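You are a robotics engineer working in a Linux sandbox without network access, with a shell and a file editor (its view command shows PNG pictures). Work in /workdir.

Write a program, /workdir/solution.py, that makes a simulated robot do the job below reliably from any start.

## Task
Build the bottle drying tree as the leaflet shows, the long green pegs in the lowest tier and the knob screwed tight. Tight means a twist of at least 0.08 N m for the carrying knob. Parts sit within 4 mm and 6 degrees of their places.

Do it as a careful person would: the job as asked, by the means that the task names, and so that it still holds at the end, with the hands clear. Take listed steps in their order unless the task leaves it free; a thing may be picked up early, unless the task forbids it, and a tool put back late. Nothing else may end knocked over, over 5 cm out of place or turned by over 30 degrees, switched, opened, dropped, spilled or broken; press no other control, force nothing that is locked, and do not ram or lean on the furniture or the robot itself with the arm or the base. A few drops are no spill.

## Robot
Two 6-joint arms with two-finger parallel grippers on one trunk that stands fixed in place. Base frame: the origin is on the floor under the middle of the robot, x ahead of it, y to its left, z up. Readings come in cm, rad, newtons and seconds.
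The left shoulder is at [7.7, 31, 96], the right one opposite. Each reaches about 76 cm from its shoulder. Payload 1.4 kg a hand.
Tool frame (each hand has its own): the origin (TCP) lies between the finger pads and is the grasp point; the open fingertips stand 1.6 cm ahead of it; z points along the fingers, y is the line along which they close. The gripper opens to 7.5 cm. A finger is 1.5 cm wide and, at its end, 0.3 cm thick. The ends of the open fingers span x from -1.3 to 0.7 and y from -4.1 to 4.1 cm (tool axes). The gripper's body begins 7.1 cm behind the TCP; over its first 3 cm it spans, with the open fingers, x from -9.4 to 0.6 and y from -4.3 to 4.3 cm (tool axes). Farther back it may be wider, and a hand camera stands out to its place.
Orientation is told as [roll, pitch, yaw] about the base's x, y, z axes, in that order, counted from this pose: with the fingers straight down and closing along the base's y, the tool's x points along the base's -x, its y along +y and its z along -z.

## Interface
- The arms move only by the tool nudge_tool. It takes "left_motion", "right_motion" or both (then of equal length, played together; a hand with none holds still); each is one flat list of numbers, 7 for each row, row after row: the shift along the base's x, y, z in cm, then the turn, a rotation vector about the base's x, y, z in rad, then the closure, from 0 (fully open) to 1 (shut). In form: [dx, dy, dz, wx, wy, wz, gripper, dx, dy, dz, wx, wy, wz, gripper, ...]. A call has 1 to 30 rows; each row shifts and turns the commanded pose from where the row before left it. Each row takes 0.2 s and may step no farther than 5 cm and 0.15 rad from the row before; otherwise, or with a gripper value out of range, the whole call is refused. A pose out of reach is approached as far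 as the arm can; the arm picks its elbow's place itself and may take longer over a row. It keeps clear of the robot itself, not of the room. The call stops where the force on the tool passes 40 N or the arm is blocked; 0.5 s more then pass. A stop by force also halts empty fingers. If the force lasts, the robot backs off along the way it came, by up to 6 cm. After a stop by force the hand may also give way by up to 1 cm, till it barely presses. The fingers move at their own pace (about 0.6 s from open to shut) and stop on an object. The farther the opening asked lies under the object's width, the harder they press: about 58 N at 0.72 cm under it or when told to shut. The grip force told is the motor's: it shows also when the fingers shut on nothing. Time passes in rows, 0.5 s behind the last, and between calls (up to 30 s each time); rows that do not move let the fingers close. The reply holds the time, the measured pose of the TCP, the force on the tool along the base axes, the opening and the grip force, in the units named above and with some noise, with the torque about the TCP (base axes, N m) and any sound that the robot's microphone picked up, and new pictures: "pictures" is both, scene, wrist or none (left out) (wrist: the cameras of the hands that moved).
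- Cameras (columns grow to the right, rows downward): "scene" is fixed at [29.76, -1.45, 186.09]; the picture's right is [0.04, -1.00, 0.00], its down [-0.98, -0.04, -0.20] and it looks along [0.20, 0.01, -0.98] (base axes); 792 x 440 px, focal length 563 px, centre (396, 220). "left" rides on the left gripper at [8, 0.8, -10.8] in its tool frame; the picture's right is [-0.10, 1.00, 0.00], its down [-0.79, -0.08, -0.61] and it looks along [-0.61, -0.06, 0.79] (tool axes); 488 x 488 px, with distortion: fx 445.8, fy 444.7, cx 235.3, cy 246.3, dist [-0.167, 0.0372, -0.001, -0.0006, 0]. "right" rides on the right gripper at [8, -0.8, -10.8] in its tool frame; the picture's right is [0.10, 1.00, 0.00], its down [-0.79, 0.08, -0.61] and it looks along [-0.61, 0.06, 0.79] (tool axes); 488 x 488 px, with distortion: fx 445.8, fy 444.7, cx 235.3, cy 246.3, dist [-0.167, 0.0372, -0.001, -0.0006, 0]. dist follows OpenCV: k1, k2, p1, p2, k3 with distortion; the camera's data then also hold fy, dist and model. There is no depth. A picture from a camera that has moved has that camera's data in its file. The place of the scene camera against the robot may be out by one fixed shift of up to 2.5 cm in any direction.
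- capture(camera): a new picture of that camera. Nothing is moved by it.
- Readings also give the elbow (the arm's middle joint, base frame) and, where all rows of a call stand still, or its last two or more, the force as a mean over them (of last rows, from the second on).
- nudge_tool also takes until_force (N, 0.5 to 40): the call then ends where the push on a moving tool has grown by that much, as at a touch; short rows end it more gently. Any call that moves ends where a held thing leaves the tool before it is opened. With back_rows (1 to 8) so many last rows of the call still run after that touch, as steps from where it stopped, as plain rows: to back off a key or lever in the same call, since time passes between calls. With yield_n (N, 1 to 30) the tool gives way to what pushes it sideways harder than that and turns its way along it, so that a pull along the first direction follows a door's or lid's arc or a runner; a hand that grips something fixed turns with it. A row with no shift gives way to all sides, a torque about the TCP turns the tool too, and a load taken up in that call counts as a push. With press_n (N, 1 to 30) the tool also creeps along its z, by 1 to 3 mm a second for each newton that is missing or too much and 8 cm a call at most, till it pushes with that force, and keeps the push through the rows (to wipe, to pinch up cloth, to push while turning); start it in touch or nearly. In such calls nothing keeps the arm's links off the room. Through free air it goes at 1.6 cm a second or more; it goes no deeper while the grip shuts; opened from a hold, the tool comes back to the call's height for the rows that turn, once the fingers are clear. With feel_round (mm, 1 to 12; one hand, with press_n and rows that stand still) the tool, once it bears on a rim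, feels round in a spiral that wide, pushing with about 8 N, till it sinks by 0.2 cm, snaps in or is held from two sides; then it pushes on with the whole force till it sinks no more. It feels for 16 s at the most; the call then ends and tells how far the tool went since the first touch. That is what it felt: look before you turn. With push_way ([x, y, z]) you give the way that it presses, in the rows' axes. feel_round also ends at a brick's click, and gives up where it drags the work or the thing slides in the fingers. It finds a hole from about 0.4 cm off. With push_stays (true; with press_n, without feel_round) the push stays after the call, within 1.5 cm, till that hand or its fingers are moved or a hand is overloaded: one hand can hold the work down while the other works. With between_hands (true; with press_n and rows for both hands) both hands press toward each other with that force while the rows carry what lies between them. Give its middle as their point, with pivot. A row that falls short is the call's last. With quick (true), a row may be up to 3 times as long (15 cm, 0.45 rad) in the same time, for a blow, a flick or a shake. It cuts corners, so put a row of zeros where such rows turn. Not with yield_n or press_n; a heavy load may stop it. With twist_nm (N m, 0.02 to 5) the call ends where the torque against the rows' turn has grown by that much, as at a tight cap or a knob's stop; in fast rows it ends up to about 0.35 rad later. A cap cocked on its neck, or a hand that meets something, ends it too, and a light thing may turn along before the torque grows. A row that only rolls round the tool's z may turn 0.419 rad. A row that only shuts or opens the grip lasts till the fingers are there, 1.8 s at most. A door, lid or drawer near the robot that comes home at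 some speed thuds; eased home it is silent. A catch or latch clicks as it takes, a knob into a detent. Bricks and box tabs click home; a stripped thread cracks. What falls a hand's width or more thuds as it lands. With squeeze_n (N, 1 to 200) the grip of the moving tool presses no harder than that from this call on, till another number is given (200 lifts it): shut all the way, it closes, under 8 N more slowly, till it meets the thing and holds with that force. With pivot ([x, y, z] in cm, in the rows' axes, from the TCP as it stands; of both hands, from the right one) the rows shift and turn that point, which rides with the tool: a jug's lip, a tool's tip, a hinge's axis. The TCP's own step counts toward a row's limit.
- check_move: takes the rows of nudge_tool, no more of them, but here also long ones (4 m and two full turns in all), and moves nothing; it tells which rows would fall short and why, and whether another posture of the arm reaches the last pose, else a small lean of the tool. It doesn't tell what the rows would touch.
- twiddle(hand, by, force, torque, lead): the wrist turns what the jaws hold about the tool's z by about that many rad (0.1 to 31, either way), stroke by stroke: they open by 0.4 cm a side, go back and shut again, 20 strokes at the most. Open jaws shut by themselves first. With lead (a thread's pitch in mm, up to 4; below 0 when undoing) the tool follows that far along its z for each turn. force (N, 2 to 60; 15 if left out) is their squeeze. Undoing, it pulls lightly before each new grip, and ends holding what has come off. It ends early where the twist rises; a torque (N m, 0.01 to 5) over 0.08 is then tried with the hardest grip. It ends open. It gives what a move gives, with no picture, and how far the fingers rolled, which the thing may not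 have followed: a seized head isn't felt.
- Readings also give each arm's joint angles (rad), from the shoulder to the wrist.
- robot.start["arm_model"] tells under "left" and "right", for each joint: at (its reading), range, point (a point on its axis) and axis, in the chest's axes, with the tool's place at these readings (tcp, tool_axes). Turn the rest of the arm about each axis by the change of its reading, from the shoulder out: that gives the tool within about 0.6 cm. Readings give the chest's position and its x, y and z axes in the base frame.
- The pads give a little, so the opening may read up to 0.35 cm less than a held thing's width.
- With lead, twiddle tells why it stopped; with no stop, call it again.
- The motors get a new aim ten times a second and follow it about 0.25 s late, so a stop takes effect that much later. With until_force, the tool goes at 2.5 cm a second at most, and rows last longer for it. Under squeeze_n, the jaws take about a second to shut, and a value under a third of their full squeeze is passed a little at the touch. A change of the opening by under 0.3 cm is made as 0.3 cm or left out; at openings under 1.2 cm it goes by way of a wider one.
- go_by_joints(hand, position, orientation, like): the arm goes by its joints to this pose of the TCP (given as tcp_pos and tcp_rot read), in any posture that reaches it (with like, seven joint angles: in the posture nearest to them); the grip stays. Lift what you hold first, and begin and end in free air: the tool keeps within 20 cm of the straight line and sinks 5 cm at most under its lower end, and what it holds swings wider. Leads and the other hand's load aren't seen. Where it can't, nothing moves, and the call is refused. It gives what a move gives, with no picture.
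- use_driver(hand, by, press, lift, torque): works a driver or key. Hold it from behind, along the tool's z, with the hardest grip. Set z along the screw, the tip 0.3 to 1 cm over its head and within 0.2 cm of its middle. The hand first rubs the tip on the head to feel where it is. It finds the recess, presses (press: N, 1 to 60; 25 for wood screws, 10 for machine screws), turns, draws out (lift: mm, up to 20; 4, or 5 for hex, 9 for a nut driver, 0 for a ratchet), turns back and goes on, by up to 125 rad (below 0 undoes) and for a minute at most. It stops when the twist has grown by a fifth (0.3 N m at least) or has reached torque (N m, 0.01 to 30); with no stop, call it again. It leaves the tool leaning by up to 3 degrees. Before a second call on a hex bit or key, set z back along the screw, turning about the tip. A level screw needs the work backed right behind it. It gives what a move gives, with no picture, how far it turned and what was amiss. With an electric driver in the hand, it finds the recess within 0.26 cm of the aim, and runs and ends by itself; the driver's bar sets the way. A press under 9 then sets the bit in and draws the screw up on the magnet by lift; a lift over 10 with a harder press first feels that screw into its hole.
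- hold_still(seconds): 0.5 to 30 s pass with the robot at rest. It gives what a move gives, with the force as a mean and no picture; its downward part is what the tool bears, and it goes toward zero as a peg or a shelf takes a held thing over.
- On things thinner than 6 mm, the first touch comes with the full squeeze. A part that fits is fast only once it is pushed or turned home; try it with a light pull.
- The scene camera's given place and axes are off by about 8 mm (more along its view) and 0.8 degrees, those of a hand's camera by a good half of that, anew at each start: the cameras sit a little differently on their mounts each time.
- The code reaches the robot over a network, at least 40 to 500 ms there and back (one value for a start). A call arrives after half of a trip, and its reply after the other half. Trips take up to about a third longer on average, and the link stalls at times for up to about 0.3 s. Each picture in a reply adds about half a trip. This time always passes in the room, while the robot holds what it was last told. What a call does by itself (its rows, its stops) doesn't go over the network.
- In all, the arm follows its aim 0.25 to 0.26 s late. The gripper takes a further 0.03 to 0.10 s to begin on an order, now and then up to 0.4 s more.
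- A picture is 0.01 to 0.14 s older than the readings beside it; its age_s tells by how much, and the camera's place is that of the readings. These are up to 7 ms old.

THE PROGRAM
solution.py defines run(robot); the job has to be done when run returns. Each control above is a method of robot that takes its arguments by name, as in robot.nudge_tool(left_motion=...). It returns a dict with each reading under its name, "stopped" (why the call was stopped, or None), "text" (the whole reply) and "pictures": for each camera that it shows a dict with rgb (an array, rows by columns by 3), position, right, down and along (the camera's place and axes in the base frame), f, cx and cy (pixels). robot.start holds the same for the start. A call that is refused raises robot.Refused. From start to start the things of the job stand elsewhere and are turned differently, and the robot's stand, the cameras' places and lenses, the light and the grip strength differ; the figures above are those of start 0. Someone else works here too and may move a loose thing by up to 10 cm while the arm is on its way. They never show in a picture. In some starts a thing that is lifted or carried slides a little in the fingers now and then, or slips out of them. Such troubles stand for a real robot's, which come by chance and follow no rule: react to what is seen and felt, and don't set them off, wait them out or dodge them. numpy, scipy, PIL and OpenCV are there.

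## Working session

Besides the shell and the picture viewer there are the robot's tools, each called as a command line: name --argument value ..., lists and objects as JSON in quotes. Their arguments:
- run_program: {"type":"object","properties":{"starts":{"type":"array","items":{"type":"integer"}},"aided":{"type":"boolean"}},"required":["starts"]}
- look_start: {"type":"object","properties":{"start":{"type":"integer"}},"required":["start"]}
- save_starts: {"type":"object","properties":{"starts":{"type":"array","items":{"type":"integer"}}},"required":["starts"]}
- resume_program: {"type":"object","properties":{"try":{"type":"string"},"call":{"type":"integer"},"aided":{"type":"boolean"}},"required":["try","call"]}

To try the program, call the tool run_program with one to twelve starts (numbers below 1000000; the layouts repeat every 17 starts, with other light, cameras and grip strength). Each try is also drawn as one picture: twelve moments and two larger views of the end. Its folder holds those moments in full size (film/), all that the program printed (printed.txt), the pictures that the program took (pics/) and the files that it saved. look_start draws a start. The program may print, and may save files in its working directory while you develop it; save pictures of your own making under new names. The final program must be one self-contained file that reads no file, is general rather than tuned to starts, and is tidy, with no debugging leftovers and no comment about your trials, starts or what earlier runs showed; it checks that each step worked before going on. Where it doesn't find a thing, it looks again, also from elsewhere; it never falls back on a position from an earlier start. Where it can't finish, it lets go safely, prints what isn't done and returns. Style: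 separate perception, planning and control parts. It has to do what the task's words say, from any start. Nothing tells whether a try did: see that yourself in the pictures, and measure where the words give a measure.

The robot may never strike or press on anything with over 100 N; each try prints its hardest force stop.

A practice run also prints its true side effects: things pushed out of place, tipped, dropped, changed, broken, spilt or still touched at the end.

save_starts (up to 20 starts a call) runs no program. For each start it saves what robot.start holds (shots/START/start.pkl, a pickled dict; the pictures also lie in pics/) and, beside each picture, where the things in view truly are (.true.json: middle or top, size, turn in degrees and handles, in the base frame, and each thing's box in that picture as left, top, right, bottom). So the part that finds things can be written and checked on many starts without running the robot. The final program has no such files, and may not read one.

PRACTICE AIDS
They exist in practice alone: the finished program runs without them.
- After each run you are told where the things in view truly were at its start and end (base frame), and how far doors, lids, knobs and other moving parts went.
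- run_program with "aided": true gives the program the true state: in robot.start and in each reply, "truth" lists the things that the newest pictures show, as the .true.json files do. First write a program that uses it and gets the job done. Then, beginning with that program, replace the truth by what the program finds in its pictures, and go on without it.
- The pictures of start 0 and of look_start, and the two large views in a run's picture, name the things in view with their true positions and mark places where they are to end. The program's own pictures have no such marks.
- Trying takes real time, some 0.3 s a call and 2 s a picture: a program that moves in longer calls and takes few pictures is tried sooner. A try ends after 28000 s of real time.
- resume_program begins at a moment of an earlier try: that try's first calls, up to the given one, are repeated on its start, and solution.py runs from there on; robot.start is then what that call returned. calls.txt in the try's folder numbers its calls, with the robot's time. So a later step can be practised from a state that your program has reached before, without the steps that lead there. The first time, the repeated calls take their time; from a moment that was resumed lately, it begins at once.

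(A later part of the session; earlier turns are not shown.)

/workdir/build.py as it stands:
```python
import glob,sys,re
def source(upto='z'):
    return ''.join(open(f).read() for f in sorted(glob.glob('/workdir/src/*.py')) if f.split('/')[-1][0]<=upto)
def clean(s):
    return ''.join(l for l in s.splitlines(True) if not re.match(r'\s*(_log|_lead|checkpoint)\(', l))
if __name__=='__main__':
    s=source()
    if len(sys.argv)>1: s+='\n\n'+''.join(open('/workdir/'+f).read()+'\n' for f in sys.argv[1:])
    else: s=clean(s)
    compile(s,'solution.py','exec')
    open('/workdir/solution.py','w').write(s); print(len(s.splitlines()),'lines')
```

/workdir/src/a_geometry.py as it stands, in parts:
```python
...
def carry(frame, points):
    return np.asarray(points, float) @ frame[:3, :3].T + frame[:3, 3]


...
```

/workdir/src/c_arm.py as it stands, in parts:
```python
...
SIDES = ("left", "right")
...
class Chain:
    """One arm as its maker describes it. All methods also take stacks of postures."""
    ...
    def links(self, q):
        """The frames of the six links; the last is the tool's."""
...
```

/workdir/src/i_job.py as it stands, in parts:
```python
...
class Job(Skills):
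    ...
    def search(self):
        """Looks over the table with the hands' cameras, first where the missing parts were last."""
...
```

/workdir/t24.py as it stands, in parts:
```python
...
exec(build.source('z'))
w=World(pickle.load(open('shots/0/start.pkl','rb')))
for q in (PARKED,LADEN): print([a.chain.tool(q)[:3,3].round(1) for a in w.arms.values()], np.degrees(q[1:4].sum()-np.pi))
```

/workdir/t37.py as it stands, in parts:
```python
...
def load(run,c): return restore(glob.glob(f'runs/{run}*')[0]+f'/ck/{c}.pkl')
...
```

```bash
cd /workdir && cat src/b_parts.py src/d_world.py
```

```text
# =============================================================================
# Shapes: solids for hiding and clearance, edges for the cameras
# =============================================================================

class Solids:
    """Boxes, and cylinders along their own z. A bore below zero marks a box."""

    def __init__(self, frames=(), halves=(), bores=()):
        self.frames = np.reshape(frames, (-1, 4, 4))
        self.halves = np.reshape(halves, (-1, 3))
        self.bores = np.reshape(bores, -1)

    def __add__(self, other):
        return Solids(np.r_[self.frames, other.frames], np.r_[self.halves, other.halves], np.r_[self.bores, other.bores])

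    def moved(self, frame):
        return Solids(frame @ self.frames, self.halves, self.bores)

    def grown(self, margin):
        return Solids(self.frames, self.halves + margin, self.bores)

    def clearance(self, centres, radii, enough=4.0):
        """The gap between each ball and the nearest solid, counted up to `enough`."""
        points = centres.reshape(-1, 3)
        radii = np.broadcast_to(radii, centres.shape[:-1]).ravel()
        gaps = np.full(len(points), float(enough))
        lows, highs = (points - (radii + enough)[:, None]).T.copy(), (points + (radii + enough)[:, None]).T.copy()
        for frame, half, bore in zip(self.frames, self.halves, self.bores):
            span = np.abs(frame[:3, :3]) @ half
            near = np.flatnonzero(lows[2] < frame[2, 3] + span[2])
            for k in range(3):
                near = near[(lows[k, near] < frame[k, 3] + span[k]) & (highs[k, near] > frame[k, 3] - span[k])]
            local = (points[near] - frame[:3, 3]) @ frame[:3, :3]
            over = np.abs(local) - half
            if bore >= 0:
                radial = np.hypot(local[:, 0], local[:, 1])
                over = np.c_[np.maximum(radial - half[0], bore - radial if bore else -np.inf), over[:, 2]]
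            distance = np.linalg.norm(np.maximum(over, 0), axis=1) + np.minimum(over.max(1), 0)
            gaps[near] = np.minimum(gaps[near], distance - radii[near])
        return gaps.reshape(centres.shape[:-1])

    def hide(self, points, eye, slack=0.04):
        """For each point, whether a solid lies between it and the eye."""
        axes, origins = self.frames[:, :3, :3], self.frames[:, None, :3, 3]
        start = (points - origins) @ axes
        ray = (eye - points) @ axes
        ray = np.where(np.abs(ray) < 1e-9, 1e-9, ray)
        half = self.halves[:, None] - slack
        near, far = (-half - start) / ray, (half - start) / ray
        enter = np.maximum(np.minimum(near, far).max(2), 0)
        leave = np.minimum(np.maximum(near, far).min(2), 1)
        a, b, c = ((u[..., :2] * v[..., :2]).sum(2) for u, v in ((ray, ray), (start, ray), (start, start)))
        root = np.sqrt(np.maximum(b * b - a * (c - half[..., 0] ** 2), 0))
        bore = self.bores[:, None]
        enter = np.where(bore >= 0, np.maximum(enter, (-b - root) / a), enter)
        leave = np.where(bore >= 0, np.minimum(leave, (-b + root) / a), leave)
        widest = np.maximum(*(a * t * t + 2 * b * t + c for t in (enter, leave)))
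        return ((enter < leave) & ((bore <= 0) | (widest > (bore + slack) ** 2))).any(0)


def block(middle, half, rotation=np.eye(3)):
    return Solids(pose(rotation, middle), half, -1.0)


def rod(a, b, radius, bore=0.0):
    a, b = np.array(a, float), np.array(b, float)
    axis = unit(b - a)
    return Solids(pose(aligning(EZ, axis * (1 if axis[2] >= 0 else -1)), (a + b) / 2),
                  (radius, radius, np.linalg.norm(b - a) / 2), bore)


class Shape:
    """A part in its own frame, standing on z = 0."""

    def __init__(self, colour, girth, spacing=0.35):
        self.colour, self.girth, self.spacing = colour, girth, spacing
        self.solids = Solids()
        self.points, self.tangents, self.core = np.zeros((3, 0, 3))
        self.flanks = []

    def _edge(self, points, tangents):
        self.points = np.r_[self.points, points]
        self.tangents = np.r_[self.tangents, np.broadcast_to(tangents, points.shape)]

    def _along(self, a, b):
        count = max(2, round(np.linalg.norm(b - a) / self.spacing))
        return a + ((np.arange(count) + 0.5) / count)[:, None] * (b - a)

    def bar(self, a, b):
        self._edge(self._along(a, b), unit(b - a))

    def ring(self, centre, radius, axis=EZ):
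        count = int(np.clip(2 * np.pi * radius / self.spacing, 14, 110))
        angles = np.arange(count) * 2 * np.pi / count
        spokes = np.c_[np.cos(angles), np.sin(angles), np.zeros(count)] @ aligning(EZ, axis).T
        self._edge(centre + radius * spokes, cross(axis, spokes))

    def flank(self, a, b, radius):
        self.flanks.append((a, b, radius))
        self.core = np.r_[self.core, self._along(a, b)[1::2]]

    def square(self, frame, half_x, half_y, low, high=None):
        """The edges of a rectangle at one height, or of the block between two heights."""
        corners = np.array([[1, 1], [-1, 1], [-1, -1], [1, -1]]) * [half_x, half_y]
        for here, there in zip(corners, np.roll(corners, 1, 0)):
            for z in (low,) if high is None else (low, high):
                self.bar(*carry(frame, [[*here, z], [*there, z]]))
            if high is not None:
                self.bar(*carry(frame, [[*here, low], [*here, high]]))

    def outline(self, eye):
        """Points on the edges, and the edges' directions, as seen from the eye."""
        points, tangents = [self.points], [self.tangents]
        for a, b, radius in self.flanks:
            axis = unit(b - a)
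            toward = eye - a - axis * np.dot(eye - a, axis)
            lean = radius / max(np.linalg.norm(toward), radius)
            for sign in (1, -1):
                out = radius * (lean * unit(toward) + sign * np.sqrt(1 - lean * lean) * cross(axis, unit(toward)))
                points.append(self._along(a, b) + out)
                tangents.append(np.broadcast_to(axis, points[-1].shape))
        return np.vstack(points), np.vstack(tangents)

    def resting(self, rotation):
        """The pose in which it lies on z = 0 when turned so, with its middle over the origin."""
        middle = rotation @ self.core.mean(0)
        return pose(rotation, (-middle[0], -middle[1], -(self.points @ rotation[2]).min()))


# =============================================================================
# The parts of the kit
# =============================================================================

DISH_RADIUS, DISH_RIM, DISH_FLOOR, DISH_BOSS = 12.2, 2.83, 0.5, 3.5
COLUMN_RADIUS, COLUMN_HEIGHT = 1.9, 7.5
PLUG_HALF, PLUG_HEIGHT, PLUG_CHAMFER = 1.0, 2.0, 0.24
STUD_RADIUS, STUD_HEIGHT = 0.54, 1.4
SOCKET_TILT, SOCKET_MOUTH, SOCKET_DEPTH = np.radians(40), (4.29, 0.0, 3.59), 2.4
SOCKET_OUTER, SOCKET_INNER = 0.95, 0.615
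PEG_RADIUS, PEG_LENGTHS = 0.6, {"green": 13.0, "white": 9.5}
RACK_HALF, RACK_HEIGHT, RACK_FLOOR = (7.0, 4.6), 3.2, 0.8
KNOB_RADIUS, KNOB_HEIGHT, KNOB_CHAMFER, KNOB_STEM, KNOB_STEM_RADIUS = 2.17, 3.4, 0.3, 1.6, 1.2

MOUTHS = [spin(EZ * k * QUARTER) @ pose(rot(EY * SOCKET_TILT), SOCKET_MOUTH) for k in range(4)]


def add_plug(shape, frame):
    shoulder, top = PLUG_HEIGHT - PLUG_CHAMFER, PLUG_HALF - PLUG_CHAMFER
    shape.solids += block(EZ * shoulder / 2, (PLUG_HALF, PLUG_HALF, shoulder / 2)).moved(frame)
    shape.solids += block(EZ * PLUG_HEIGHT / 2, (top, top, PLUG_HEIGHT / 2)).moved(frame)
    shape.square(frame, PLUG_HALF, PLUG_HALF, 0.0, shoulder)
    shape.square(frame, top, top, PLUG_HEIGHT)
    return shape


def add_stud(shape, frame):
    foot, top = carry(frame, [0 * EZ, STUD_HEIGHT * EZ])
    shape.solids += rod(foot, top, STUD_RADIUS)
    shape.flank(foot, top, STUD_RADIUS)
    shape.ring(top, STUD_RADIUS)
    shape.ring(foot, STUD_RADIUS)
    return shape


def dish_shape():
    shape = Shape("red", 2 * DISH_RADIUS)
    shape.solids += rod(0 * EZ, DISH_FLOOR * EZ, 11.65) + rod(DISH_FLOOR * EZ, 1.8 * EZ, 11.75, 11.4)
    shape.solids += rod(1.8 * EZ, DISH_RIM * EZ, 12.05, 11.8) + rod(0 * EZ, DISH_BOSS * EZ, 2.065)
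    for height, radius in ((DISH_RIM, DISH_RADIUS), (DISH_RIM, 11.84), (0.72, 11.256), (0.0, 11.65),
                           (0.72, 3.4), (1.8, 2.065), (DISH_BOSS, 2.065)):
        shape.ring(height * EZ, radius)
    shape.flank(1.8 * EZ, DISH_BOSS * EZ, 2.065)
    shape.core = turns(2, np.arange(24) * np.pi / 12) @ [11.0, 0.0, 2.0]
    return shape


def tier_shape():
    shape = Shape("red", 8.0)
    shape.solids += rod(0 * EZ, COLUMN_HEIGHT * EZ, COLUMN_RADIUS)
    shape.flank(0 * EZ, COLUMN_HEIGHT * EZ, COLUMN_RADIUS)
    for height in (0.0, COLUMN_HEIGHT):
        shape.ring(height * EZ, COLUMN_RADIUS)
    for mouth in MOUTHS:
        end, axis = mouth[:3, 3], mouth[:3, 2]
        shape.solids += rod(end - 3.7 * axis, end, SOCKET_OUTER)
        shape.flank(end - 3.4 * axis, end - 0.1 * axis, SOCKET_OUTER)
        shape.ring(end, SOCKET_OUTER, axis)
        shape.ring(end, SOCKET_INNER, axis)
    return shape


def peg_shape(colour):
    shape, length = Shape(colour, 2 * PEG_RADIUS, 0.25), PEG_LENGTHS[colour]
    shape.solids += rod(0.1 * EZ, (length - 0.1) * EZ, PEG_RADIUS)
    shape.flank(0.15 * EZ, (length - 0.15) * EZ, PEG_RADIUS)
    for height in (0.07, length - 0.07):
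        shape.ring(height * EZ, PEG_RADIUS - 0.03)
    return shape


def rack_shape():
    shape = Shape("wood", 2 * RACK_HALF[1])
    shape.solids += block(EZ * RACK_HEIGHT / 2, (*RACK_HALF, RACK_HEIGHT / 2))
    shape.square(np.eye(4), *RACK_HALF, 0.0, RACK_HEIGHT)
    shape.core = np.array([(x, y, RACK_HEIGHT) for x in (-6.3, -2.3, 2.3, 6.3) for y in (-4.0, 0.0, 4.0)])
    return shape


def knob_shape():
    shape = Shape("black", 2 * KNOB_RADIUS, 0.25)
    low, high, face = KNOB_STEM + KNOB_CHAMFER, KNOB_HEIGHT - KNOB_CHAMFER, KNOB_RADIUS - KNOB_CHAMFER - 0.03
    shape.solids += rod(0 * EZ, KNOB_STEM * EZ, KNOB_STEM_RADIUS) + rod(low * EZ, high * EZ, KNOB_RADIUS)
    shape.solids += rod(KNOB_STEM * EZ, KNOB_HEIGHT * EZ, face)
    shape.flank(0 * EZ, KNOB_STEM * EZ, KNOB_STEM_RADIUS)
    shape.flank(low * EZ, high * EZ, KNOB_RADIUS)
    for height, radius in ((0.0, KNOB_STEM_RADIUS), (KNOB_STEM, face), (low, KNOB_RADIUS), (high, KNOB_RADIUS),
                           (KNOB_HEIGHT, face)):
        shape.ring(height * EZ, radius)
    return shape


STACK = ("tier", "tier", "top tier", "knob")
DISH_SEAT = shift(EZ * DISH_BOSS)
TIER_SEAT = upright(0.0, 0.0, COLUMN_HEIGHT, np.pi / 4)
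PEG_SEATS = [mouth @ shift(-EZ * SOCKET_DEPTH) for mouth in MOUTHS]
RACK_SEATS = [shift(x, y, RACK_FLOOR) for x in (-4.6, 0.0, 4.6) for y in (-2.4, 2.4)]
SHAPES = {"bare dish": dish_shape(), "dish": add_plug(dish_shape(), DISH_SEAT),
          "bare tier": tier_shape(), "tier": add_plug(tier_shape(), TIER_SEAT),
          "top tier": add_stud(tier_shape(), TIER_SEAT),
          "plug": add_plug(Shape("red", 2.0, 0.2), np.eye(4)), "stud": add_stud(Shape("red", 1.0, 0.2), np.eye(4)),
          "peg": peg_shape("green"), "green": peg_shape("green"), "white": peg_shape("white"),
          "rack": rack_shape(), "knob": knob_shape()}


def tipped(kind, tilt):
    """A part tipped by so many degrees toward +x; a tier has two of its sockets down."""
    return SHAPES[kind].resting(rot(EY * np.radians(tilt)) @ rot(EZ * np.pi / 4))


# =============================================================================
# Perception 1: what is known of the world, kept by a Kalman filter
# =============================================================================

TABLE_HEIGHT, UNKNOWN_FROM = 74.0, 70.0
TABLE_TOP = block((70.0, 0.0, -2.0), (45.0, 110.0, 2.0))


def spread_of(across, height, tilt, yaw):
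    """The variances of a pose in its parent's axes."""
    return np.diag(np.square([across, across, height, tilt, tilt, yaw]))


class Body:
    """A rigid thing whose pose is known, up to some error, relative to its parent."""

    def __init__(self, world, kind, parent, local, spread):
        self.world, self.kind = world, kind
        self.slot = world.enrol(self, 6)
        self.attach(parent, local, spread)

    @property
    def shape(self):
        return SHAPES[self.kind]

    def attach(self, parent, local, spread):
        self.parent, self.local, self.seat = parent, local, None
        cov = self.world.cov
        cov[self.slot], cov[:, self.slot] = 0.0, 0.0
        cov[self.slot, self.slot] = spread

    def settle(self, parent, seat, spread, height=0.0):
        """Takes the body to sit in a seat of its parent, with variances given in the seat's axes."""
        axes = both(seat[:3, :3])
        self.attach(parent, seat @ shift(EZ * height), axes @ spread @ axes.T)
        self.seat = seat

    def misfit(self):
        """How far the body lies from its seat: shift and turn, in the seat's axes."""
        return gap(inv(self.seat) @ self.local, np.eye(4))

    def lose(self):
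        """Gives up where the body is; its last pose stays as a hint."""
        self.attach(None, self.pose(), 0.0)

    @property
    def placed(self):
        return self is self.world.table or isinstance(self.parent, Arm) or (self.parent is not None and self.parent.placed)

    @contextlib.contextmanager
    def supposed(self, local):
        """Lets the body stand elsewhere for a while, to try how that would be."""
        true, self.local = self.local, local
        try:
            yield
        finally:
            self.local = true

    def middle(self):
        return carry(self.pose(), self.shape.core.mean(0))

    def loosen(self, spread, pivot=(0.0, 0.0, 0.0)):
        """Allows for an unseen move about a point of the body."""
        arm = lever(-self.local[:3, :3] @ pivot)
        self.world.cov[self.slot, self.slot] += arm @ spread @ arm.T

    def correct(self, step):
        self.local = stepped(self.local, step)

    def pose(self):
        return self.local if self.parent is None else self.parent.pose() @ self.local

    def sensitivity(self):
        """How the pose in the base frame follows from the errors that the filter keeps."""
        out, axes = np.zeros((6, len(self.world.cov))), np.eye(3)
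        if self.parent is not None:
            axes = self.parent.pose()[:3, :3]
            out = lever(axes @ self.local[:3, 3]) @ self.parent.sensitivity()
        out[:, self.slot] = both(axes)
        return out

    def rests_on(self, other):
        return self is other or (isinstance(self.parent, Body) and self.parent.rests_on(other))

    def solids(self):
        return self.shape.solids.moved(self.pose())


class Arm:
    """An arm as it truly is: its readings, and the errors that set the links off from them."""

    OFFSET, DRIFT, LASH, FLEX, BASE = slice(0, 6), slice(6, 12), slice(12, 18), slice(18, 21), slice(21, 27)
    DRIFT_SIZE = np.array([1.5, 2.0, 2.5, 3.0, 3.0, 3.0]) * 1e-3
    DRIFT_RANGE = 0.8

    def __init__(self, world, start, side):
        self.world, self.side, self.chain = world, side, Chain(start, side)
        self.slot = world.enrol(self, 27)
        self.errors = np.zeros(27)
        self.errors[self.FLEX] = [0.001, 0.0015, 0.003]
        sigmas = np.r_[0.02, 0.02, 0.02, 0.07, 0.03, 0.04, self.DRIFT_SIZE, np.full(6, 1e-3), 1e-3, 1.5e-3, 2e-3,
                       2.0, 2.0, 2.0, 0.005, 0.005, 0.002]
        world.cov[self.slot, self.slot] = np.diag(sigmas ** 2)
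        self.reading, self.drive, self.opening = None, np.zeros(6), FULL_OPENING
        self.take(start)
        self.mount = inv(self.chain.tool(self.reading)) @ camera_pose(start["pictures"][side])
        self.camera = Body(world, "camera", self, self.mount, spread_of(0.4, 0.5, 0.008, 0.008))
        world.fuse(self.sensitivity(), np.diag([1.5 ** -2] * 3 + [0.0] * 3), np.zeros(6))

    def take(self, reply):
        """Takes in new readings; the finely told place of the tool sharpens the rounded joint angles."""
        q = np.array(reply[self.side + "_joint angles"], float)[REAL_JOINTS]
        told = pose(Rotation.from_euler("xyz", reply[self.side + "_tcp_rot"]).as_matrix() @ FINGERS_DOWN,
                    reply[self.side + "_tcp_pos"])
        weights = np.array([0.04] * 3 + [0.7] * 3)
        rows = weights[:, None] * self.chain.jacobian(q)
        q += np.linalg.solve(rows.T @ rows + np.eye(6), rows.T @ (weights * gap(told, self.chain.tool(q))))
        self.opening = reply[self.side + "_grip_width"]
        self._moved_to(q)

    def take_camera(self, picture):
        """Takes in the readings that the place of the hand's camera stands for."""
        self._moved_to(self.chain.solve(camera_pose(picture) @ inv(self.mount)))

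    def _moved_to(self, q):
        if self.reading is not None and np.linalg.norm(q - self.reading) > 0.003:
            self._fade(np.exp(-np.linalg.norm(q - self.reading) / self.DRIFT_RANGE))
        self.reading, self.terms = q, self.error_terms(q, self.drive)

    def _fade(self, kept):
        index = np.arange(self.slot.start, self.slot.stop)[self.DRIFT]
        cov = self.world.cov
        self.errors[self.DRIFT] *= kept
        cov[index] *= kept
        cov[:, index] *= kept
        cov[index, index] += (1 - kept ** 2) * self.DRIFT_SIZE ** 2

    def error_terms(self, q, drive):
        return np.c_[np.eye(6), np.eye(6), np.diag(drive), np.diag(self.chain.gravity(q))[:, 1:4]]

    def correct(self, step):
        self.errors += step

    def base(self):
        return stepped(shift(self.chain.root), self.errors[self.BASE]) @ shift(-self.chain.root)

    def posture(self):
        return self.reading + self.terms @ self.errors[:21]

    def reading_for(self, posture, drive):
        return posture - self.error_terms(posture, drive) @ self.errors[:21]

    def solve(self, tool):
        return self.chain.solve(inv(self.base()) @ tool)

    def tool(self, posture):
        return self.base() @ self.chain.tool(posture)

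    def pose(self):
        return self.tool(self.posture())

    def jacobian(self, posture):
        return both(self.base()[:3, :3]) @ self.chain.jacobian(posture)

    def sensitivity(self):
        out = np.zeros((6, len(self.world.cov)))
        out[:, self.slot] = np.c_[self.jacobian(self.posture()) @ self.terms,
                                  lever(self.pose()[:3, 3] - self.chain.root)]
        return out

    def hand_solids(self, opening):
        finger = FINGER_SOLIDS.moved(shift(EY * opening / 2))
        return finger + finger.moved(MIRROR) + PALM_SOLIDS

    def solids(self, with_camera=True):
        links = self.base() @ np.array(self.chain.links(self.posture()))
        solids = self.hand_solids(self.opening).moved(links[5])
        for link, shape in LINK_SOLIDS.items():
            solids += shape.moved(links[link])
        return solids + block(-1.5 * EZ, (1.4, 1.4, 1.4)).moved(self.camera.pose()) if with_camera else solids


def camera_pose(picture):
    return pose(orthonormal(np.c_[picture["right"], picture["down"], picture["along"]]), picture["position"])


class World:
    """The arms, the cameras and the parts, with one covariance for all their errors."""

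    def __init__(self, start):
        self.members, self.cov, self.kit, self.area = [], np.zeros((0, 0)), [], None
        self.arms = {side: Arm(self, start, side) for side in SIDES}
        self.scene_camera = Body(self, "camera", None, camera_pose(start["pictures"]["scene"]),
                                 spread_of(1.5, 1.8, 0.012, 0.012))
        self.table = Body(self, "table", None, shift(EZ * TABLE_HEIGHT), spread_of(0.0, 0.7, 0.0005, 0.0))
        self.dish = self.add("bare dish")
        for kind in ("rack", "rack", "bare tier", "bare tier", "bare tier", "knob"):
            part = self.add(kind)
            for hole in RACK_SEATS if kind == "rack" else ():
                self.add("peg").settle(part, hole, spread_of(0.04, 0.02, 0.01, 0.0))

    def enrol(self, member, size):
        self.members.append(member)
        self.cov = np.pad(self.cov, (0, size))
        return slice(len(self.cov) - size, len(self.cov))

    def add(self, kind):
        self.kit.append(Body(self, kind, None, np.eye(4), 0.0))
        return self.kit[-1]

    @property
    def parts(self):
        """The parts whose places are known."""
        return [part for part in self.kit if part.placed]

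    def lost(self):
        return [part for part in self.kit if part.parent is None]

    def of_kind(self, *kinds):
        return [part for part in self.parts if part.kind in kinds]

    def on(self, holder):
        return [part for part in self.kit if part.parent is holder]

    def seated_on(self, holder):
        return [part for part in self.on(holder) if part.seat is not None]

    def tree(self, holder=None):
        """The dish and what is seated on it, each part after its holder."""
        holder = holder or self.dish
        return [holder] + [each for part in self.seated_on(holder) for each in self.tree(part)]

    def tiers(self):
        return [part for part in self.tree() if "tier" in part.kind]

    def free_seats(self, holder):
        """The empty holes of a rack or sockets of a tier."""
        taken = [part.seat[:3, 3] for part in self.seated_on(holder)]
        return [seat for seat in (RACK_SEATS if holder.kind == "rack" else PEG_SEATS)
                if all(np.linalg.norm(place - seat[:3, 3]) > 1.0 for place in taken)]

    def strays(self):
        """The parts that have fallen over, or into the dish."""
        return [part for part in self.parts if part.seat is None
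                and (part.parent is self.dish or (part.parent is self.table and part.local[2, 2] < 0.99))]

    def under(self, part):
        """What a part rests on, from the table up."""
        return self.under(part.parent) + [part.parent] if part.parent in self.kit else []

    def held_by(self, arm):
        return next(iter(self.on(arm)), None)

    def furniture(self):
        """The table, the robot's trunk, and the room that other things may take: beyond the kit, or where it isn't known."""
        beyond = max([part.middle()[0] + 8.0 for part in self.on(self.table)] + [UNKNOWN_FROM])
        solids = TABLE_TOP + block((-8.0, 0.0, 0.0), (20.0, 24.0, 19.0))
        solids += block((beyond + 20.0, 0.0, 0.0), (20.0, 110.0, 28.0))
        if not self.dish.placed and self.tiers():
            solids += block((60.0, 0.0, 0.0), (28.0, 30.0, 8.0 + COLUMN_HEIGHT * len(self.tiers())))
        if self.area is None or any(part.kind not in PEG_LENGTHS for part in self.lost()):
            solids += block((68.0, 0.0, 7.0), (36.0, 60.0, 7.0))
        return solids.moved(self.table.pose())

    def solids(self, without=()):
        return sum((part.solids() for part in self.parts if part not in without), Solids())

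    def relation(self, frame, body):
        """The body's pose in another's frame, how it follows from the filter's errors, and its variances."""
        here, there = frame.pose(), body.pose()
        rows = both(here[:3, :3].T) @ (body.sensitivity() - lever(there[:3, 3] - here[:3, 3]) @ frame.sensitivity())
        return inv(here) @ there, rows, rows @ self.cov @ rows.T

    def fuse(self, rows, information, pull):
        """Takes in a measurement of rows @ errors, given as its information and information times value."""
        shared = self.cov @ rows.T
        gain = shared @ np.linalg.inv(np.eye(len(rows)) + information @ rows @ shared)
        step = gain @ pull
        self.cov -= gain @ information @ shared.T
        self.cov = (self.cov + self.cov.T) / 2
        for member in self.members:
            member.correct(step[member.slot])
```

```bash
cd /workdir && cat hooks.py x2.py x5.py x6.py t37.py summ.py
```

```text
# ---- development hooks (never part of the final program) ----
import pickle, json, os, time, sys
np.set_printoptions(precision=2, suppress=True, linewidth=170)
DEV = dict(calls=0, n=0, job=None, truth={}, verbose=1)
def _log(*a):
    if not a: return
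    with open('log.txt', 'a') as f: print(*a, file=f)
class Counted:
    def __init__(s, robot): s.r = robot; s.start = robot.start; s.Refused = robot.Refused
    def __getattr__(s, name):
        f = getattr(s.r, name)
        def g(**kw):
            DEV['calls'] += 1
            r = f(**kw)
            if r.get('truth'):
                DEV['truth'] = r['truth']
                if kw.get('camera') == 'scene':
                    with open('truth.txt', 'a') as f_: print(DEV['calls'], json.dumps(r['truth']), file=f_)
            if r.get('stopped'): _log('STOPPED', DEV['calls'], name, r['stopped'])
            if name != 'capture':
                extra = [l for l in r['text'].split('\n') if l.split(':')[0].replace('left_','').replace('right_','') not in ('time_s','tcp_pos','tcp_rot','force','ft_torque','grip_width','grip_force','joint angles','elbow','chest position','chest axes','mean force') and 'joints allow' not in l]
                if extra: _log('TEXT', DEV['calls'], name, extra)
            return r
        return g
_play = Hand.play
def play(self, aims, **o):
    _play(self, aims, **o)
    if DEV['verbose'] > 1:
        r = self.rig.reply
        _log(f"   P{DEV['calls']} {self.side} q{self.arm.reading} lead{np.round(self.lead()*1e3)} bias{np.round(self.friction.state[:,0]*1e3)} F{r[self.side+'_force']} T{r[self.side+'_ft_torque']} w{self.arm.opening}")
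Hand.play = play
def _lead(hand, ways, usual, free):
    g = gap(hand.aim, hand.arm.chain.tool(hand.arm.reading + usual))
    with open('leads.txt', 'a') as f: print(json.dumps([DEV['calls'], hand.side, bool(free), hand.arm.reading.tolist(), hand.lead().tolist(), ways.tolist(), usual.tolist(), g.tolist(), bool(hand.arm.world.held_by(hand.arm))]), file=f)
    if free and np.linalg.norm(g / hand.ASTRAY) > 1: _log('ASTRAY', DEV['calls'], hand.side, g)
def _name(p): return f"{p.kind.replace(' ','_')}{p.world.kit.index(p)}"
_measure = Sight.measure
def measure(self, part, sighted=False):
    before = inv(self.camera.pose()) @ part.pose()
    ok = _measure(self, part, sighted); f = self.fits[part]
    if f.share > 0:
        g = gap(f.frame, before)
        _log(f"   c{DEV['calls']} {_name(part):12s} {'ok ' if ok else 'BAD'} sh{f.share:.2f} q{f.quality:.2f} t{f.tint:.2f} s{f.surprise:.1f} mm{np.round(g[:3]*10,1)} deg{np.round(np.degrees(g[3:]),1)}")
        if not hasattr(self, 'marks'):
            self.marks = []; self.name = f"ov/{DEV['calls']:03d}"; os.makedirs('ov', exist_ok=True)
            cv2.imwrite(self.name + '.jpg', self.view.rgb[:, :, ::-1], [cv2.IMWRITE_JPEG_QUALITY, 92])
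        self.marks.append((_name(part), ok, f.outline.at(f.frame)[0] if len(f.outline.points) else np.zeros((0, 2))))
        pickle.dump(self.marks, open(self.name + '.pkl', 'wb'))
    return ok
Sight.measure = measure
_lose = Body.lose
def lose(self):
    _log('LOSE', DEV['calls'], _name(self), self.pose()[:3, 3]); _lose(self)
Body.lose = lose
def report(job):
    w = job.world
    for a in w.arms.values():
        sd = np.sqrt(np.diag(w.cov))[a.slot]
        _log(a.side, 'off', 1000 * a.errors[:6], 'sd', 1000 * sd[:6], '\n   lash', 1000 * a.errors[12:18], 'flex', 1000 * a.errors[18:21], 'base', a.errors[21:24], 'cam', gap(a.camera.local, a.mount) * [1, 1, 1, 1000, 1000, 1000])
    for p in w.parts:
        if p.kind not in ('green', 'white'): _log(_name(p), p.pose()[:3, 3], round(np.degrees(heading(p.pose())), 1))
    _log('table', w.table.local[2, 3])
def checkpoint(job, tag):
    robot, job.rig.robot = job.rig.robot, None
    reply, job.rig.reply = job.rig.reply, None
    class P(pickle.Pickler):
        def reducer_override(s, o):
            if isinstance(o, type) and globals().get(o.__name__) is o and o.__module__ == __name__: return eval, (f"__import__('builtins').CLASSES['{o.__name__}']",)
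            return NotImplemented
    os.makedirs('ck', exist_ok=True)
    P(open(f"ck/{DEV['calls']}.pkl", 'wb')).dump(job); job.rig.robot, job.rig.reply = robot, reply
    _log(f"== CHECKPOINT {DEV['calls']} {tag} t={reply['time_s'] if reply else 0} cpu={time.process_time():.0f}")
def restore(path, robot=None):
    import builtins
    builtins.CLASSES = globals()
    job = pickle.load(open(path, 'rb')); job.rig.robot = robot
    DEV['calls'] = int(os.path.basename(path)[:-4]); return job
_shortfalls = Job.shortfalls
def shortfalls(self):
    for part in self.world.tree()[1:]: _log("FINAL", _name(part), part.misfit() * [10, 10, 10, 57, 57, 57])
    return _shortfalls(self)
Job.shortfalls = shortfalls
_run = run
def run(robot):
    _run(Counted(robot))
DROP = dict(p=0.3, side=None, rnd=None, first=None)
_pick = Skills.pick
def pick(self, grasp):
    usual = grasp.grips is FITTINGS[grasp.part.kind].grips
    hand = _pick(self, grasp)
    p = DROP['p'] * (1.0 if grasp.part.kind in PEG_LENGTHS else 1.5)
    DROP['side'] = hand.side if usual and DROP['rnd'].random() < p else None
    return hand
Skills.pick = pick
_call = Rig.call
def call(self, control, **a):
    side = DROP['side']
    if side and side + '_motion' in a and len(a[side + '_motion']) > 7 * 5:
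        DROP['side'] = None
        hand = self.hands[side]; m = np.reshape(a[side + '_motion'], (-1, 7)); part = self.world.held_by(hand.arm)
        if part:
            k = DROP['rnd'].integers(1, min(10, len(m) - 2)); m = m[:k + 2].copy(); m[k:, 6] = 1 - min(hand.grips.width + 1.5, 7.5) / 7.5
            _call(self, control, **{side + '_motion': m.ravel().tolist()})
            for row in m: hand.aim = stepped(hand.aim, row[:6])
            _call(self, control, **{side + '_motion': [0, 0, 0, 0, 0, 0, 1.0] * 3})
            _log('DROP', DEV['calls'], _name(part), 'row', k, 'at', part.middle())
            raise Trouble('dropped on purpose')
    return _call(self, control, **a)
Rig.call = call
_run = run
def run(robot):
    DROP['rnd'] = np.random.default_rng(int(abs(robot.start['left_tcp_pos'][0] * robot.start['right_tcp_pos'][1]) * 1000) + 1)
    _run(Counted(robot))
import re
def run(robot):
    job = Job(Counted(robot)); w = job.world; job.park(*job.hands); rnd = np.random.default_rng(0); out = []
    w.area = 0; w.kit = w.kit[:1]; w.dish.attach(w.table, upright(90, 0, 0, 0), 0.0)
    for n in range(500):
        hand = job.hands[n % 2]; arm = hand.arm; room = Room(w, arm, 7.5)
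        while True:
            q = rnd.uniform([-1.3 if n % 5 == 0 else 0.5, -0.9, 0.52, -1.5, 0.3, -2], [1.6, 2.0, 2.75, 1.5, 2.84, 2])
            Q = np.linspace(arm.reading, q, 31)[1:]
            if room.slack(q) > 0 and room.clearance(q[None])[0] > 0.25 and room.clearance(Q).min() > 0.25: break
        T = arm.chain.tool(Q); rows = [gap(b, a) for a, b in zip([hand.aim, *T[:-1]], T)]
        try: text = robot.check_move(**{arm.side + '_motion': [float(v) for r in rows for v in (*r, 0)]})['text']
        except robot.Refused as e: text = 'refused ' + str(e)
        out.append((arm.side, Q, text))
    pickle.dump(out, open('keep.pkl', 'wb'))
import build,sys,glob
exec(build.source('z')); exec(open('hooks.py').read().split('_measure =')[0])
def _log(*a): pass
exec('def restore'+open('hooks.py').read().split('def restore')[1].split('_shortfalls')[0])
def load(run,c): return restore(glob.glob(f'runs/{run}*')[0]+f'/ck/{c}.pkl')
if __name__=='__main__':
    job=load('025_start202',678); w=job.world; p=w.strays()[0]
    print(p.pose(),p.middle()); r=[r for r in w.of_kind('rack') if r.middle()[1]<0][0]; print(inv(r.pose())@p.pose())
    P=job.plan.picks([p],True); print([(k.arm.side,np.isfinite(k.costs).sum(),k.costs.min()) for k in P])
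import sys,glob,re,numpy as np
for R in sorted(glob.glob('runs/'+sys.argv[1]+'*')):
    L=open(R+'/log.txt').read().split('\n'); g=lambda t:[l for l in L if l.startswith(t)]
    E=g('ENTER'); S=g('SCREW')
    print('##',R,'seated',len(g('SEATED')),'unseen',sum('False' in l for l in g('SEATED')),'retries',sum(l.split()[2]!='0' for l in E),'strokes',len(S),'moves',len(g('MOVE')),g('== CHECK')[-1][3:] if g('== CHECK') else '')
    seen={}
    for l in L:
        if 'on purpose' in l or 'heard: thud' in l: continue
        key=re.sub(r'[-\d.]+','',l)[:60]; seen[key]=seen.get(key,0)+1
        if seen[key]>2 and not l.startswith('DROP'): continue
        if l.startswith(('TROUBLE','TEXT','ASTRAY','FETCH','STRAY','DROP','DOWN')) or (l.startswith('INSPECTED') and 'needed 0' not in l): print('   ',l.replace('np.float64','')[:150])
    for l in S[-2:]: print('   ',l[:100])
    F=[np.array(l.split('[')[1].strip(']').split(),float) for l in g('FINAL')]
    if F: print('    final',len(F),np.abs(F).max(0).round(1))
```

```bash
cd /workdir && cat > t41.py <<'E'
from t37 import *
import re
D=pickle.load(open('runs/027_start208/keep.pkl','rb'))
import collections
print(collections.Counter(re.sub(r'[-\d.]+','#',t)[:200] for s,Q,t in D).most_common(8))
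for s,Q,t in D:
    if 'body' in t or 'short' in t:
        print(s,t[:230].replace('\n',' | ')); break
E
python3 t41.py
```

```text
[('every row is in reach', 461), ("right hand would fall short: row # (row #: the arm would meet the robot's body; short by # cm and # rad; no clear posture reaches the last pose from here; it does with the tool turned by [#, #, #] rad", 5), ("left hand would fall short: row #, #, # (row #: the arm would meet the robot's body; short by # cm and # rad; no clear posture reaches the last pose from here)", 4), ("left hand would fall short: row #, # (row #: the arm would meet the robot's body; short by # cm and # rad; no clear posture reaches the last pose from here)", 3), ("left hand would fall short: row #, # (row #: the arm would meet the robot's body; short by # cm and # rad; another posture of the arm reaches the last pose)", 3), ("left hand would fall short: row # (row #: the arm would meet the robot's body; short by # cm and # rad; no clear posture reaches the last pose from here; it does with the tool turned by [#, #, #] rad ", 3), ("left hand would fall short: row #, #, #, # (row #: the arm would meet the robot's body; short by # cm and # rad; no clear posture reaches the last pose from here)", 2), ("right hand would fall short: row #, #, # (row #: the arm would meet the robot's body; short by # cm and # rad; no clear posture reaches the last pose from here)", 2)]
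left left hand would fall short: row 25, 26, 27, 28, 29, 30 (row 25: the arm would meet the robot's body; short by 3.1 cm and 0.105 rad; no clear posture reaches the last pose from here; it does with the tool turned by [0.14, -0.157, 0
```

```bash
cd /workdir && cat > t41.py <<'E'
from t37 import *
import re
D=pickle.load(open('runs/027_start208/keep.pkl','rb'))
start=pickle.load(open('shots/0/start.pkl','rb'))
ch={s:Chain(start,s) for s in SIDES}
for s,Q,t in D:
    if 'short' in t:
        rows=[int(x) for x in re.search(r'short: row ([\d, ]+)',t).group(1).replace(',',' ').split()]
        why=re.search(r'\(row \d+: ([^;]+); short by ([\d.]+) cm and ([\d.]+)',t)
        q=Q[rows[0]-1]; L=ch[s].links(q); m=np.array([1,1 if s=='left' else -1,1])
        print(s[0],rows[0],len(rows),why.group(1)[-12:],why.group(2),why.group(3),'q',q,'elbow',np.round(L[2][:3,3]*m),'knuck',np.round(L[3][:3,3]*m),'wrist',np.round(L[4][:3,3]*m),'tcp',np.round(L[5][:3,3]*m),'cam',np.round(carry(L[5],[8,0,-10.8])*m))
E
python3 t41.py; grep -h "TROUBLE" runs/026_start208/log.txt | head -20
```

```text
l 25 6 robot's body 3.1 0.105 q [ 1.17 -0.27  1.63 -0.97  0.86  1.28] elbow [  4.  35. 121.] knuck [ 13.  14. 132.] wrist [ 14.  11. 139.] tcp [  3.   1. 148.] cam [  3.   4. 135.]
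l 25 6 robot's body 3.0 0.105 q [ 0.99 -0.54  1.47 -0.04  0.94  1.46] elbow [ -0.  40. 119.] knuck [  8.  26. 138.] wrist [ 12.  21. 143.] tcp [  5.   7. 149.] cam [ -0.  15. 140.]
l 28 3 robot's body 3.0 0.122 q [ 1.42 -0.65  2.21  0.02  0.69 -0.5 ] elbow [  4.  44. 117.] knuck [  8.  20. 123.] wrist [  9.  12. 123.] tcp [ -1.  -2. 119.] cam [  9.   4. 112.]
l 29 2 robot's body 0.4 0.017 q [ 1.28 -0.32  1.19  0.32  1.22  0.91] elbow [  4.  36. 121.] knuck [  8.  22. 141.] wrist [ 10.  15. 144.] tcp [  6.  -1. 147.] cam [  1.   7. 138.]
l 28 3 robot's body 1.1 0.035 q [ 1.24  0.35  0.67 -0.79  0.6  -0.62] elbow [ 10.  19. 121.] knuck [ 15.   3. 139.] wrist [ 16.   1. 146.] tcp [  6.  -9. 156.] cam [ 19. -11. 152.]
l 27 4 robot's body 0.5 0.017 q [ 1.17 -0.17  0.74  0.4   0.76 -1.61] elbow [  5.  32. 122.] knuck [  8.  25. 146.] wrist [ 11.  19. 150.] tcp [  7.   5. 158.] cam [ 19.  11. 158.]
l 27 4 robot's body 1.9 0.087 q [ 1.16 -0.04  0.73 -0.58  1.68  1.36] elbow [  6.  29. 122.] knuck [ 11.  19. 145.] wrist [ 11.  19. 152.] tcp [ 10.  15. 169.] cam [  2.  11. 159.]
l 27 4 robot's body 1.4 0.035 q [ 1.34 -0.12  1.94  0.83  0.76  1.33] elbow [  6.  31. 122.] knuck [ 12.   7. 122.] wrist [ 12.   3. 115.] tcp [ -2.  -3. 107.] cam [ -1.   5. 118.]
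l 29 2 robot's body 0.7 0.017 q [ 1.43 -0.85  2.67 -0.97  0.91  0.9 ] elbow [  3.  48. 113.] knuck [  7.  23. 113.] wrist [  8.  17. 118.] tcp [ -3.   5. 123.] cam [ -3.  11. 111.]
r 30 1 robot's body 0.5 0.017 q [ 1.33  0.59  0.57 -0.83  0.83  1.57] elbow [ 10.  14. 118.] knuck [ 15.  -6. 133.] wrist [ 15.  -8. 140.] tcp [  2. -14. 149.] cam [  2. -10. 136.]
r 29 2 robot's body 0.8 0.017 q [ 0.59 -0.25  2.51  0.86  1.44  1.82] elbow [  2.  32. 122.] knuck [ 21.  20. 111.] wrist [ 21.  20. 103.] tcp [19. 14. 87.] cam [17.  8. 99.]
r 28 3 robot's body 1.7 0.052 q [ 1.33 -0.23  1.6  -0.84  0.95  0.42] elbow [  5.  34. 122.] knuck [ 10.  12. 132.] wrist [ 11.   8. 139.] tcp [  3.  -4. 148.] cam [  6.  -4. 135.]
l 29 2 robot's body 1.7 0.07 q [ 1.1   0.2   0.57 -0.11  1.    1.92] elbow [  9.  24. 122.] knuck [ 15.  12. 144.] wrist [ 17.   8. 149.] tcp [  9.  -3. 160.] cam [  4.   6. 151.]
r 29 2 this posture 0.5 0.017 q [ 1.47 -0.81  1.9  -1.35  1.28 -0.72] elbow [  4.  47. 114.] knuck [  6.  28. 131.] wrist [  6.  30. 138.] tcp [  4.  31. 155.] cam [ 13.  24. 148.]
r 27 4 robot's body 2.5 0.07 q [ 1.32 -0.27  1.49 -0.77  1.17 -0.61] elbow [  5.  35. 121.] knuck [ 10.  14. 135.] wrist [ 11.  11. 142.] tcp [  9.   0. 155.] cam [ 18.   0. 145.]
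l 30 1 robot's body 2.3 0.07 q [ 1.21  0.08  0.88 -0.09  0.71  0.23] elbow [  7.  26. 122.] knuck [ 13.  11. 141.] wrist [ 15.   5. 146.] tcp [  6.  -9. 149.] cam [ 12.  -5. 138.]
r 30 1 robot's body 2.0 0.07 q [ 1.48  0.09  1.78 -1.11  0.43  1.36] elbow [  6.  26. 122.] knuck [  9.   0. 121.] wrist [  9.  -5. 126.] tcp [ -7.  -9. 128.] cam [ -2.  -2. 118.]
r 24 1 this posture 1.6 0.052 q [ 0.61 -0.44  0.86  0.19  0.83 -0.75] elbow [ -2.  35. 120.] knuck [  2.  33. 145.] wrist [  5.  31. 151.] tcp [  9.  17. 161.] cam [ 17.  25. 154.]
l 28 3 robot's body 3.2 0.122 q [ 1.45 -0.15  2.23 -0.23  0.55 -0.82] elbow [  6.  32. 122.] knuck [  9.   8. 116.] wrist [ 10.   1. 114.] tcp [ -1. -11. 108.] cam [ 10.  -7. 103.]
l 30 1 robot's body 0.8 0.07 q [ 0.93 -0.05  2.41  0.96  1.84 -0.48] elbow [  6.  29. 122.] knuck [ 19.  12. 109.] wrist [ 18.  13. 102.] tcp [20. 23. 87.] cam [ 17.  27. 100.]
r 29 2 robot's body 2.1 0.07 q [ 1.3  -0.45  1.41 -0.18  0.73 -0.37] elbow [  3.  39. 120.] knuck [  8.  23. 139.] wrist [  9.  18. 144.] tcp [  2.   4. 150.] cam [ 12.   5. 141.]
r 29 2 robot's body 2.4 0.087 q [ 1.47 -0.51  2.23 -1.33  0.85 -0.77] elbow [  5.  41. 119.] knuck [  7.  16. 121.] wrist [  8.  13. 128.] tcp [ -0.   4. 140.] cam [ 12.   1. 134.]
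l 29 2 robot's body 2.9 0.105 q [ 1.37 -0.36  2.43 -0.32  0.52  1.46] elbow [  5.  37. 121.] knuck [  9.  13. 114.] wrist [ 11.   6. 113.] tcp [ -5.  -1. 112.] cam [ -2.  12. 113.]
l 28 3 robot's body 3.3 0.105 q [ 1.23 -0.35  1.77 -1.24  0.84  0.73] elbow [  4.  37. 121.] knuck [ 11.  15. 130.] wrist [ 12.  13. 138.] tcp [  1.   4. 147.] cam [  5.   2. 135.]
r 27 4 robot's body 3.4 0.105 q [ 1.35 -0.24  0.99  0.75  1.02  1.64] elbow [  5.  34. 122.] knuck [  8.  22. 144.] wrist [  9.  15. 144.] tcp [ -0.   1. 145.] cam [ -4.  13. 145.]
r 28 3 robot's body 1.4 0.052 q [ 1.4  -0.31  1.79 -0.05  0.79  1.01] elbow [  5.  36. 121.] knuck [  9.  12. 129.] wrist [ 10.   5. 130.] tcp [ -2.  -7. 129.] cam [ -1.   6. 123.]
r 30 1 robot's body 2.4 0.052 q [ 1.28  0.95  1.26  0.92  1.76 -0.03] elbow [ 13.   7. 111.] knuck [ 20. -15. 101.] wrist [ 20. -15.  94.] tcp [ 21. -10.  78.] cam [17. -2. 88.]
l 30 1 robot's body 2.9 0.122 q [ 1.09 -0.2   1.26 -0.47  1.5   1.94] elbow [  4.  33. 122.] knuck [ 13.  17. 139.] wrist [ 15.  13. 145.] tcp [ 14.   4. 160.] cam [  4.   8. 152.]
r 22 7 robot's body 1.7 0.052 q [ 0.94 -0.64  1.37  0.14  1.    0.61] elbow [ -2.  41. 117.] knuck [  5.  31. 139.] wrist [  8.  27. 144.] tcp [  7.  10. 149.] cam [  5.  15. 137.]
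l 25 6 robot's body 4.1 0.122 q [ 1.17  0.04  0.83 -0.29  0.79  1.16] elbow [  7.  27. 122.] knuck [ 13.  13. 143.] wrist [ 15.  10. 149.] tcp [  4.  -2. 155.] cam [  4.   3. 143.]
l 28 3 robot's body 1.5 0.07 q [ 1.02 -0.03  0.74 -0.58  1.53  1.48] elbow [  7.  29. 122.] knuck [ 13.  19. 145.] wrist [ 13.  18. 152.] tcp [ 10.  14. 168.] cam [  3.  10. 157.]
r 30 1 robot's body 1.0 0.052 q [ 1.46 -0.24  1.67 -1.32  1.9   0.69] elbow [  6.  34. 122.] knuck [  8.  11. 131.] wrist [  8.  10. 138.] tcp [ 11.   5. 154.] cam [  4.  -1. 145.]
r 29 1 he shoulder) 1.6 0.052 q [ 1.04 -0.52  0.87  1.31  0.53  0.45] elbow [  0.  39. 119.] knuck [  2.  37. 144.] wrist [  6.  31. 143.] tcp [ -4.  17. 139.] cam [ -3.  29. 132.]
l 29 2 robot's body 1.7 0.035 q [0.72 0.18 2.24 0.84 1.23 1.63] elbow [ 11.  26. 122.] knuck [ 27.  12. 108.] wrist [ 26.  13. 100.] tcp [19.  6. 86.] cam [17.  2. 99.]
l 19 1 this posture 1.8 0.07 q [ 0.61 -0.47  1.02 -0.41  2.15 -0.27] elbow [ -2.  36. 120.] knuck [  4.  31. 144.] wrist [  5.  31. 151.] tcp [ 16.  36. 163.] cam [ 18.  29. 152.]
r 30 1 robot's body 0.8 0.017 q [ 1.25  1.14  0.96 -0.24  1.45  0.57] elbow [ 14.   5. 107.] knuck [ 22. -18. 100.] wrist [ 24. -24.  98.] tcp [ 24. -40.  89.] cam [ 17. -28.  86.]
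l 24 2 robot's body 0.8 0.035 q [ 1.14 -0.44  1.54 -0.61  1.4   0.71] elbow [  2.  38. 120.] knuck [ 10.  21. 136.] wrist [ 12.  18. 143.] tcp [ 11.   6. 155.] cam [  8.   5. 142.]
l 26 5 robot's body 3.1 0.122 q [ 1.27 -0.59  2.35 -0.18  0.56  1.19] elbow [  2.  42. 118.] knuck [ 10.  18. 119.] wrist [ 12.  11. 119.] tcp [ -2.   1. 118.] cam [ -1.  14. 115.]
l 29 2 robot's body 2.1 0.087 q [ 1.08 -0.6   1.83 -0.56  0.43 -1.82] elbow [ -0.  41. 118.] knuck [ 10.  23. 132.] wrist [ 12.  19. 137.] tcp [  3.   7. 147.] cam [ 14.  13. 150.]
TROUBLE 115 dropped on purpose
TROUBLE 394 dropped on purpose
TROUBLE 458 dropped on purpose
TROUBLE 625 the left arm didn't get there: out of reach
TROUBLE 631 the left arm didn't get there: out of reach
TROUBLE 637 the left arm didn't get there: out of reach
TROUBLE 643 the left arm didn't get there: out of reach
TROUBLE 649 the left arm didn't get there: out of reach
TROUBLE 679 dropped on purpose
TROUBLE 709 there is no place to put the knob down
```

```bash
cd /workdir && grep -n -B3 -A1 "^TEXT 625" runs/026_start208/log.txt | cut -c1-420; cat > t42.py <<'E'
from t37 import *
import re,json
for l in open('runs/026_start208/leads.txt'):
    a=json.loads(l)
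    if 615<a[0]<650: print(a[0],a[1],np.round(a[3],2))
print([l[:150] for l in open('runs/026_start208/calls.txt').read().split('\n')[622:627]])
E
python3 t42.py
```

```text
831-   c622 rack8        ok  sh0.80 q0.97 t0.99 s1.0 mm[ 1.3  0.4 -0.5] deg[-0.   0.4  0.3]
832-   c622 knob18       ok  sh1.00 q0.86 t1.00 s0.1 mm[ 0.  -0.1  0. ] deg[-0.  0. -0.]
833-BRING knob (np.float64(3.52), 'knob18', 'left', 55)
834:TEXT 625 nudge_tool ["left hand out of reach, approached as far as the arm can: row 20 (row 20: the arm would meet the robot's body; short by 1.5 cm and 0.0 rad)"]
835-TROUBLE 625 the left arm didn't get there: out of reach
616 right [ 0.95 -0.08  1.8   0.54  2.05  0.  ]
619 left [-0.7  -0.01  1.51  1.32  1.58  0.04]
621 right [-0.69 -0.    1.5   1.18  1.6  -0.02]
627 left [-0.69 -0.03  1.53  1.3   1.59  0.06]
633 left [-0.69 -0.03  1.53  1.3   1.59  0.06]
639 left [-0.69 -0.04  1.55  1.29  1.59  0.06]
645 left [-0.69 -0.03  1.53  1.31  1.58  0.05]
['623 1632.9 s nudge_tool', '624 1639.9 s nudge_tool', '625 1644.6 s nudge_tool', '626 1651.5 s nudge_tool', '627 1656.8 s nudge_tool']
```

```bash
cd /workdir && ls runs/026_start208/ck | sort -n | tr '\n' ' '; cat > t42.py <<'E'
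from t37 import *
import re,json
for c in (625,631,637,643,649):
    job=load('026_start208',c); a=job.world.arms['left']; L=a.chain.links(a.reading)
    print(c,a.reading,'elbow',np.round(L[2][:3,3]),'knuck',np.round(L[3][:3,3]),'wrist',np.round(L[4][:3,3]),'tcp',np.round(L[5][:3,3]),'cam',np.round(carry(L[5],[8,0,-10.8])), job.world.arms['right'].reading)
E
python3 t42.py
```

```text
93.pkl 105.pkl 115.pkl 148.pkl 174.pkl 200.pkl 214.pkl 240.pkl 266.pkl 293.pkl 319.pkl 345.pkl 358.pkl 384.pkl 394.pkl 448.pkl 458.pkl 517.pkl 543.pkl 555.pkl 581.pkl 594.pkl 621.pkl 625.pkl 631.pkl 637.pkl 643.pkl 649.pkl 668.pkl 679.pkl 709.pkl 720.pkl 737.pkl 754.pkl 771.pkl 788.pkl 805.pkl 835.pkl 1032.pkl 1042.pkl 625 [1.27 0.94 1.25 0.15 2.15 0.54] elbow [ 13.   8. 112.] knuck [ 20. -15. 102.] wrist [ 21. -20.  97.] tcp [ 31. -26.  84.] cam [ 19. -19.  83.] [-0.69 -0.    1.5   1.18  1.6  -0.02]
631 [1.27 0.94 1.25 0.14 2.14 0.53] elbow [ 13.   8. 112.] knuck [ 20. -15. 102.] wrist [ 21. -20.  97.] tcp [ 31. -26.  84.] cam [ 19. -19.  84.] [-0.69 -0.    1.5   1.18  1.6  -0.01]
637 [1.27 0.94 1.26 0.14 2.14 0.53] elbow [ 13.   8. 112.] knuck [ 20. -15. 102.] wrist [ 21. -20.  97.] tcp [ 31. -26.  84.] cam [ 19. -19.  84.] [-0.7  -0.    1.5   1.18  1.6  -0.01]
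643 [1.27 0.95 1.24 0.15 2.15 0.54] elbow [ 13.   8. 111.] knuck [ 20. -15. 102.] wrist [ 21. -20.  97.] tcp [ 31. -26.  84.] cam [ 19. -19.  84.] [-0.7  -0.    1.5   1.18  1.6  -0.01]
649 [1.27 0.9  1.26 0.18 2.13 0.54] elbow [ 13.   8. 112.] knuck [ 20. -14. 104.] wrist [ 21. -19.  99.] tcp [ 31. -25.  85.] cam [ 19. -19.  85.] [-0.7  -0.    1.5   1.18  1.6  -0.01]
```

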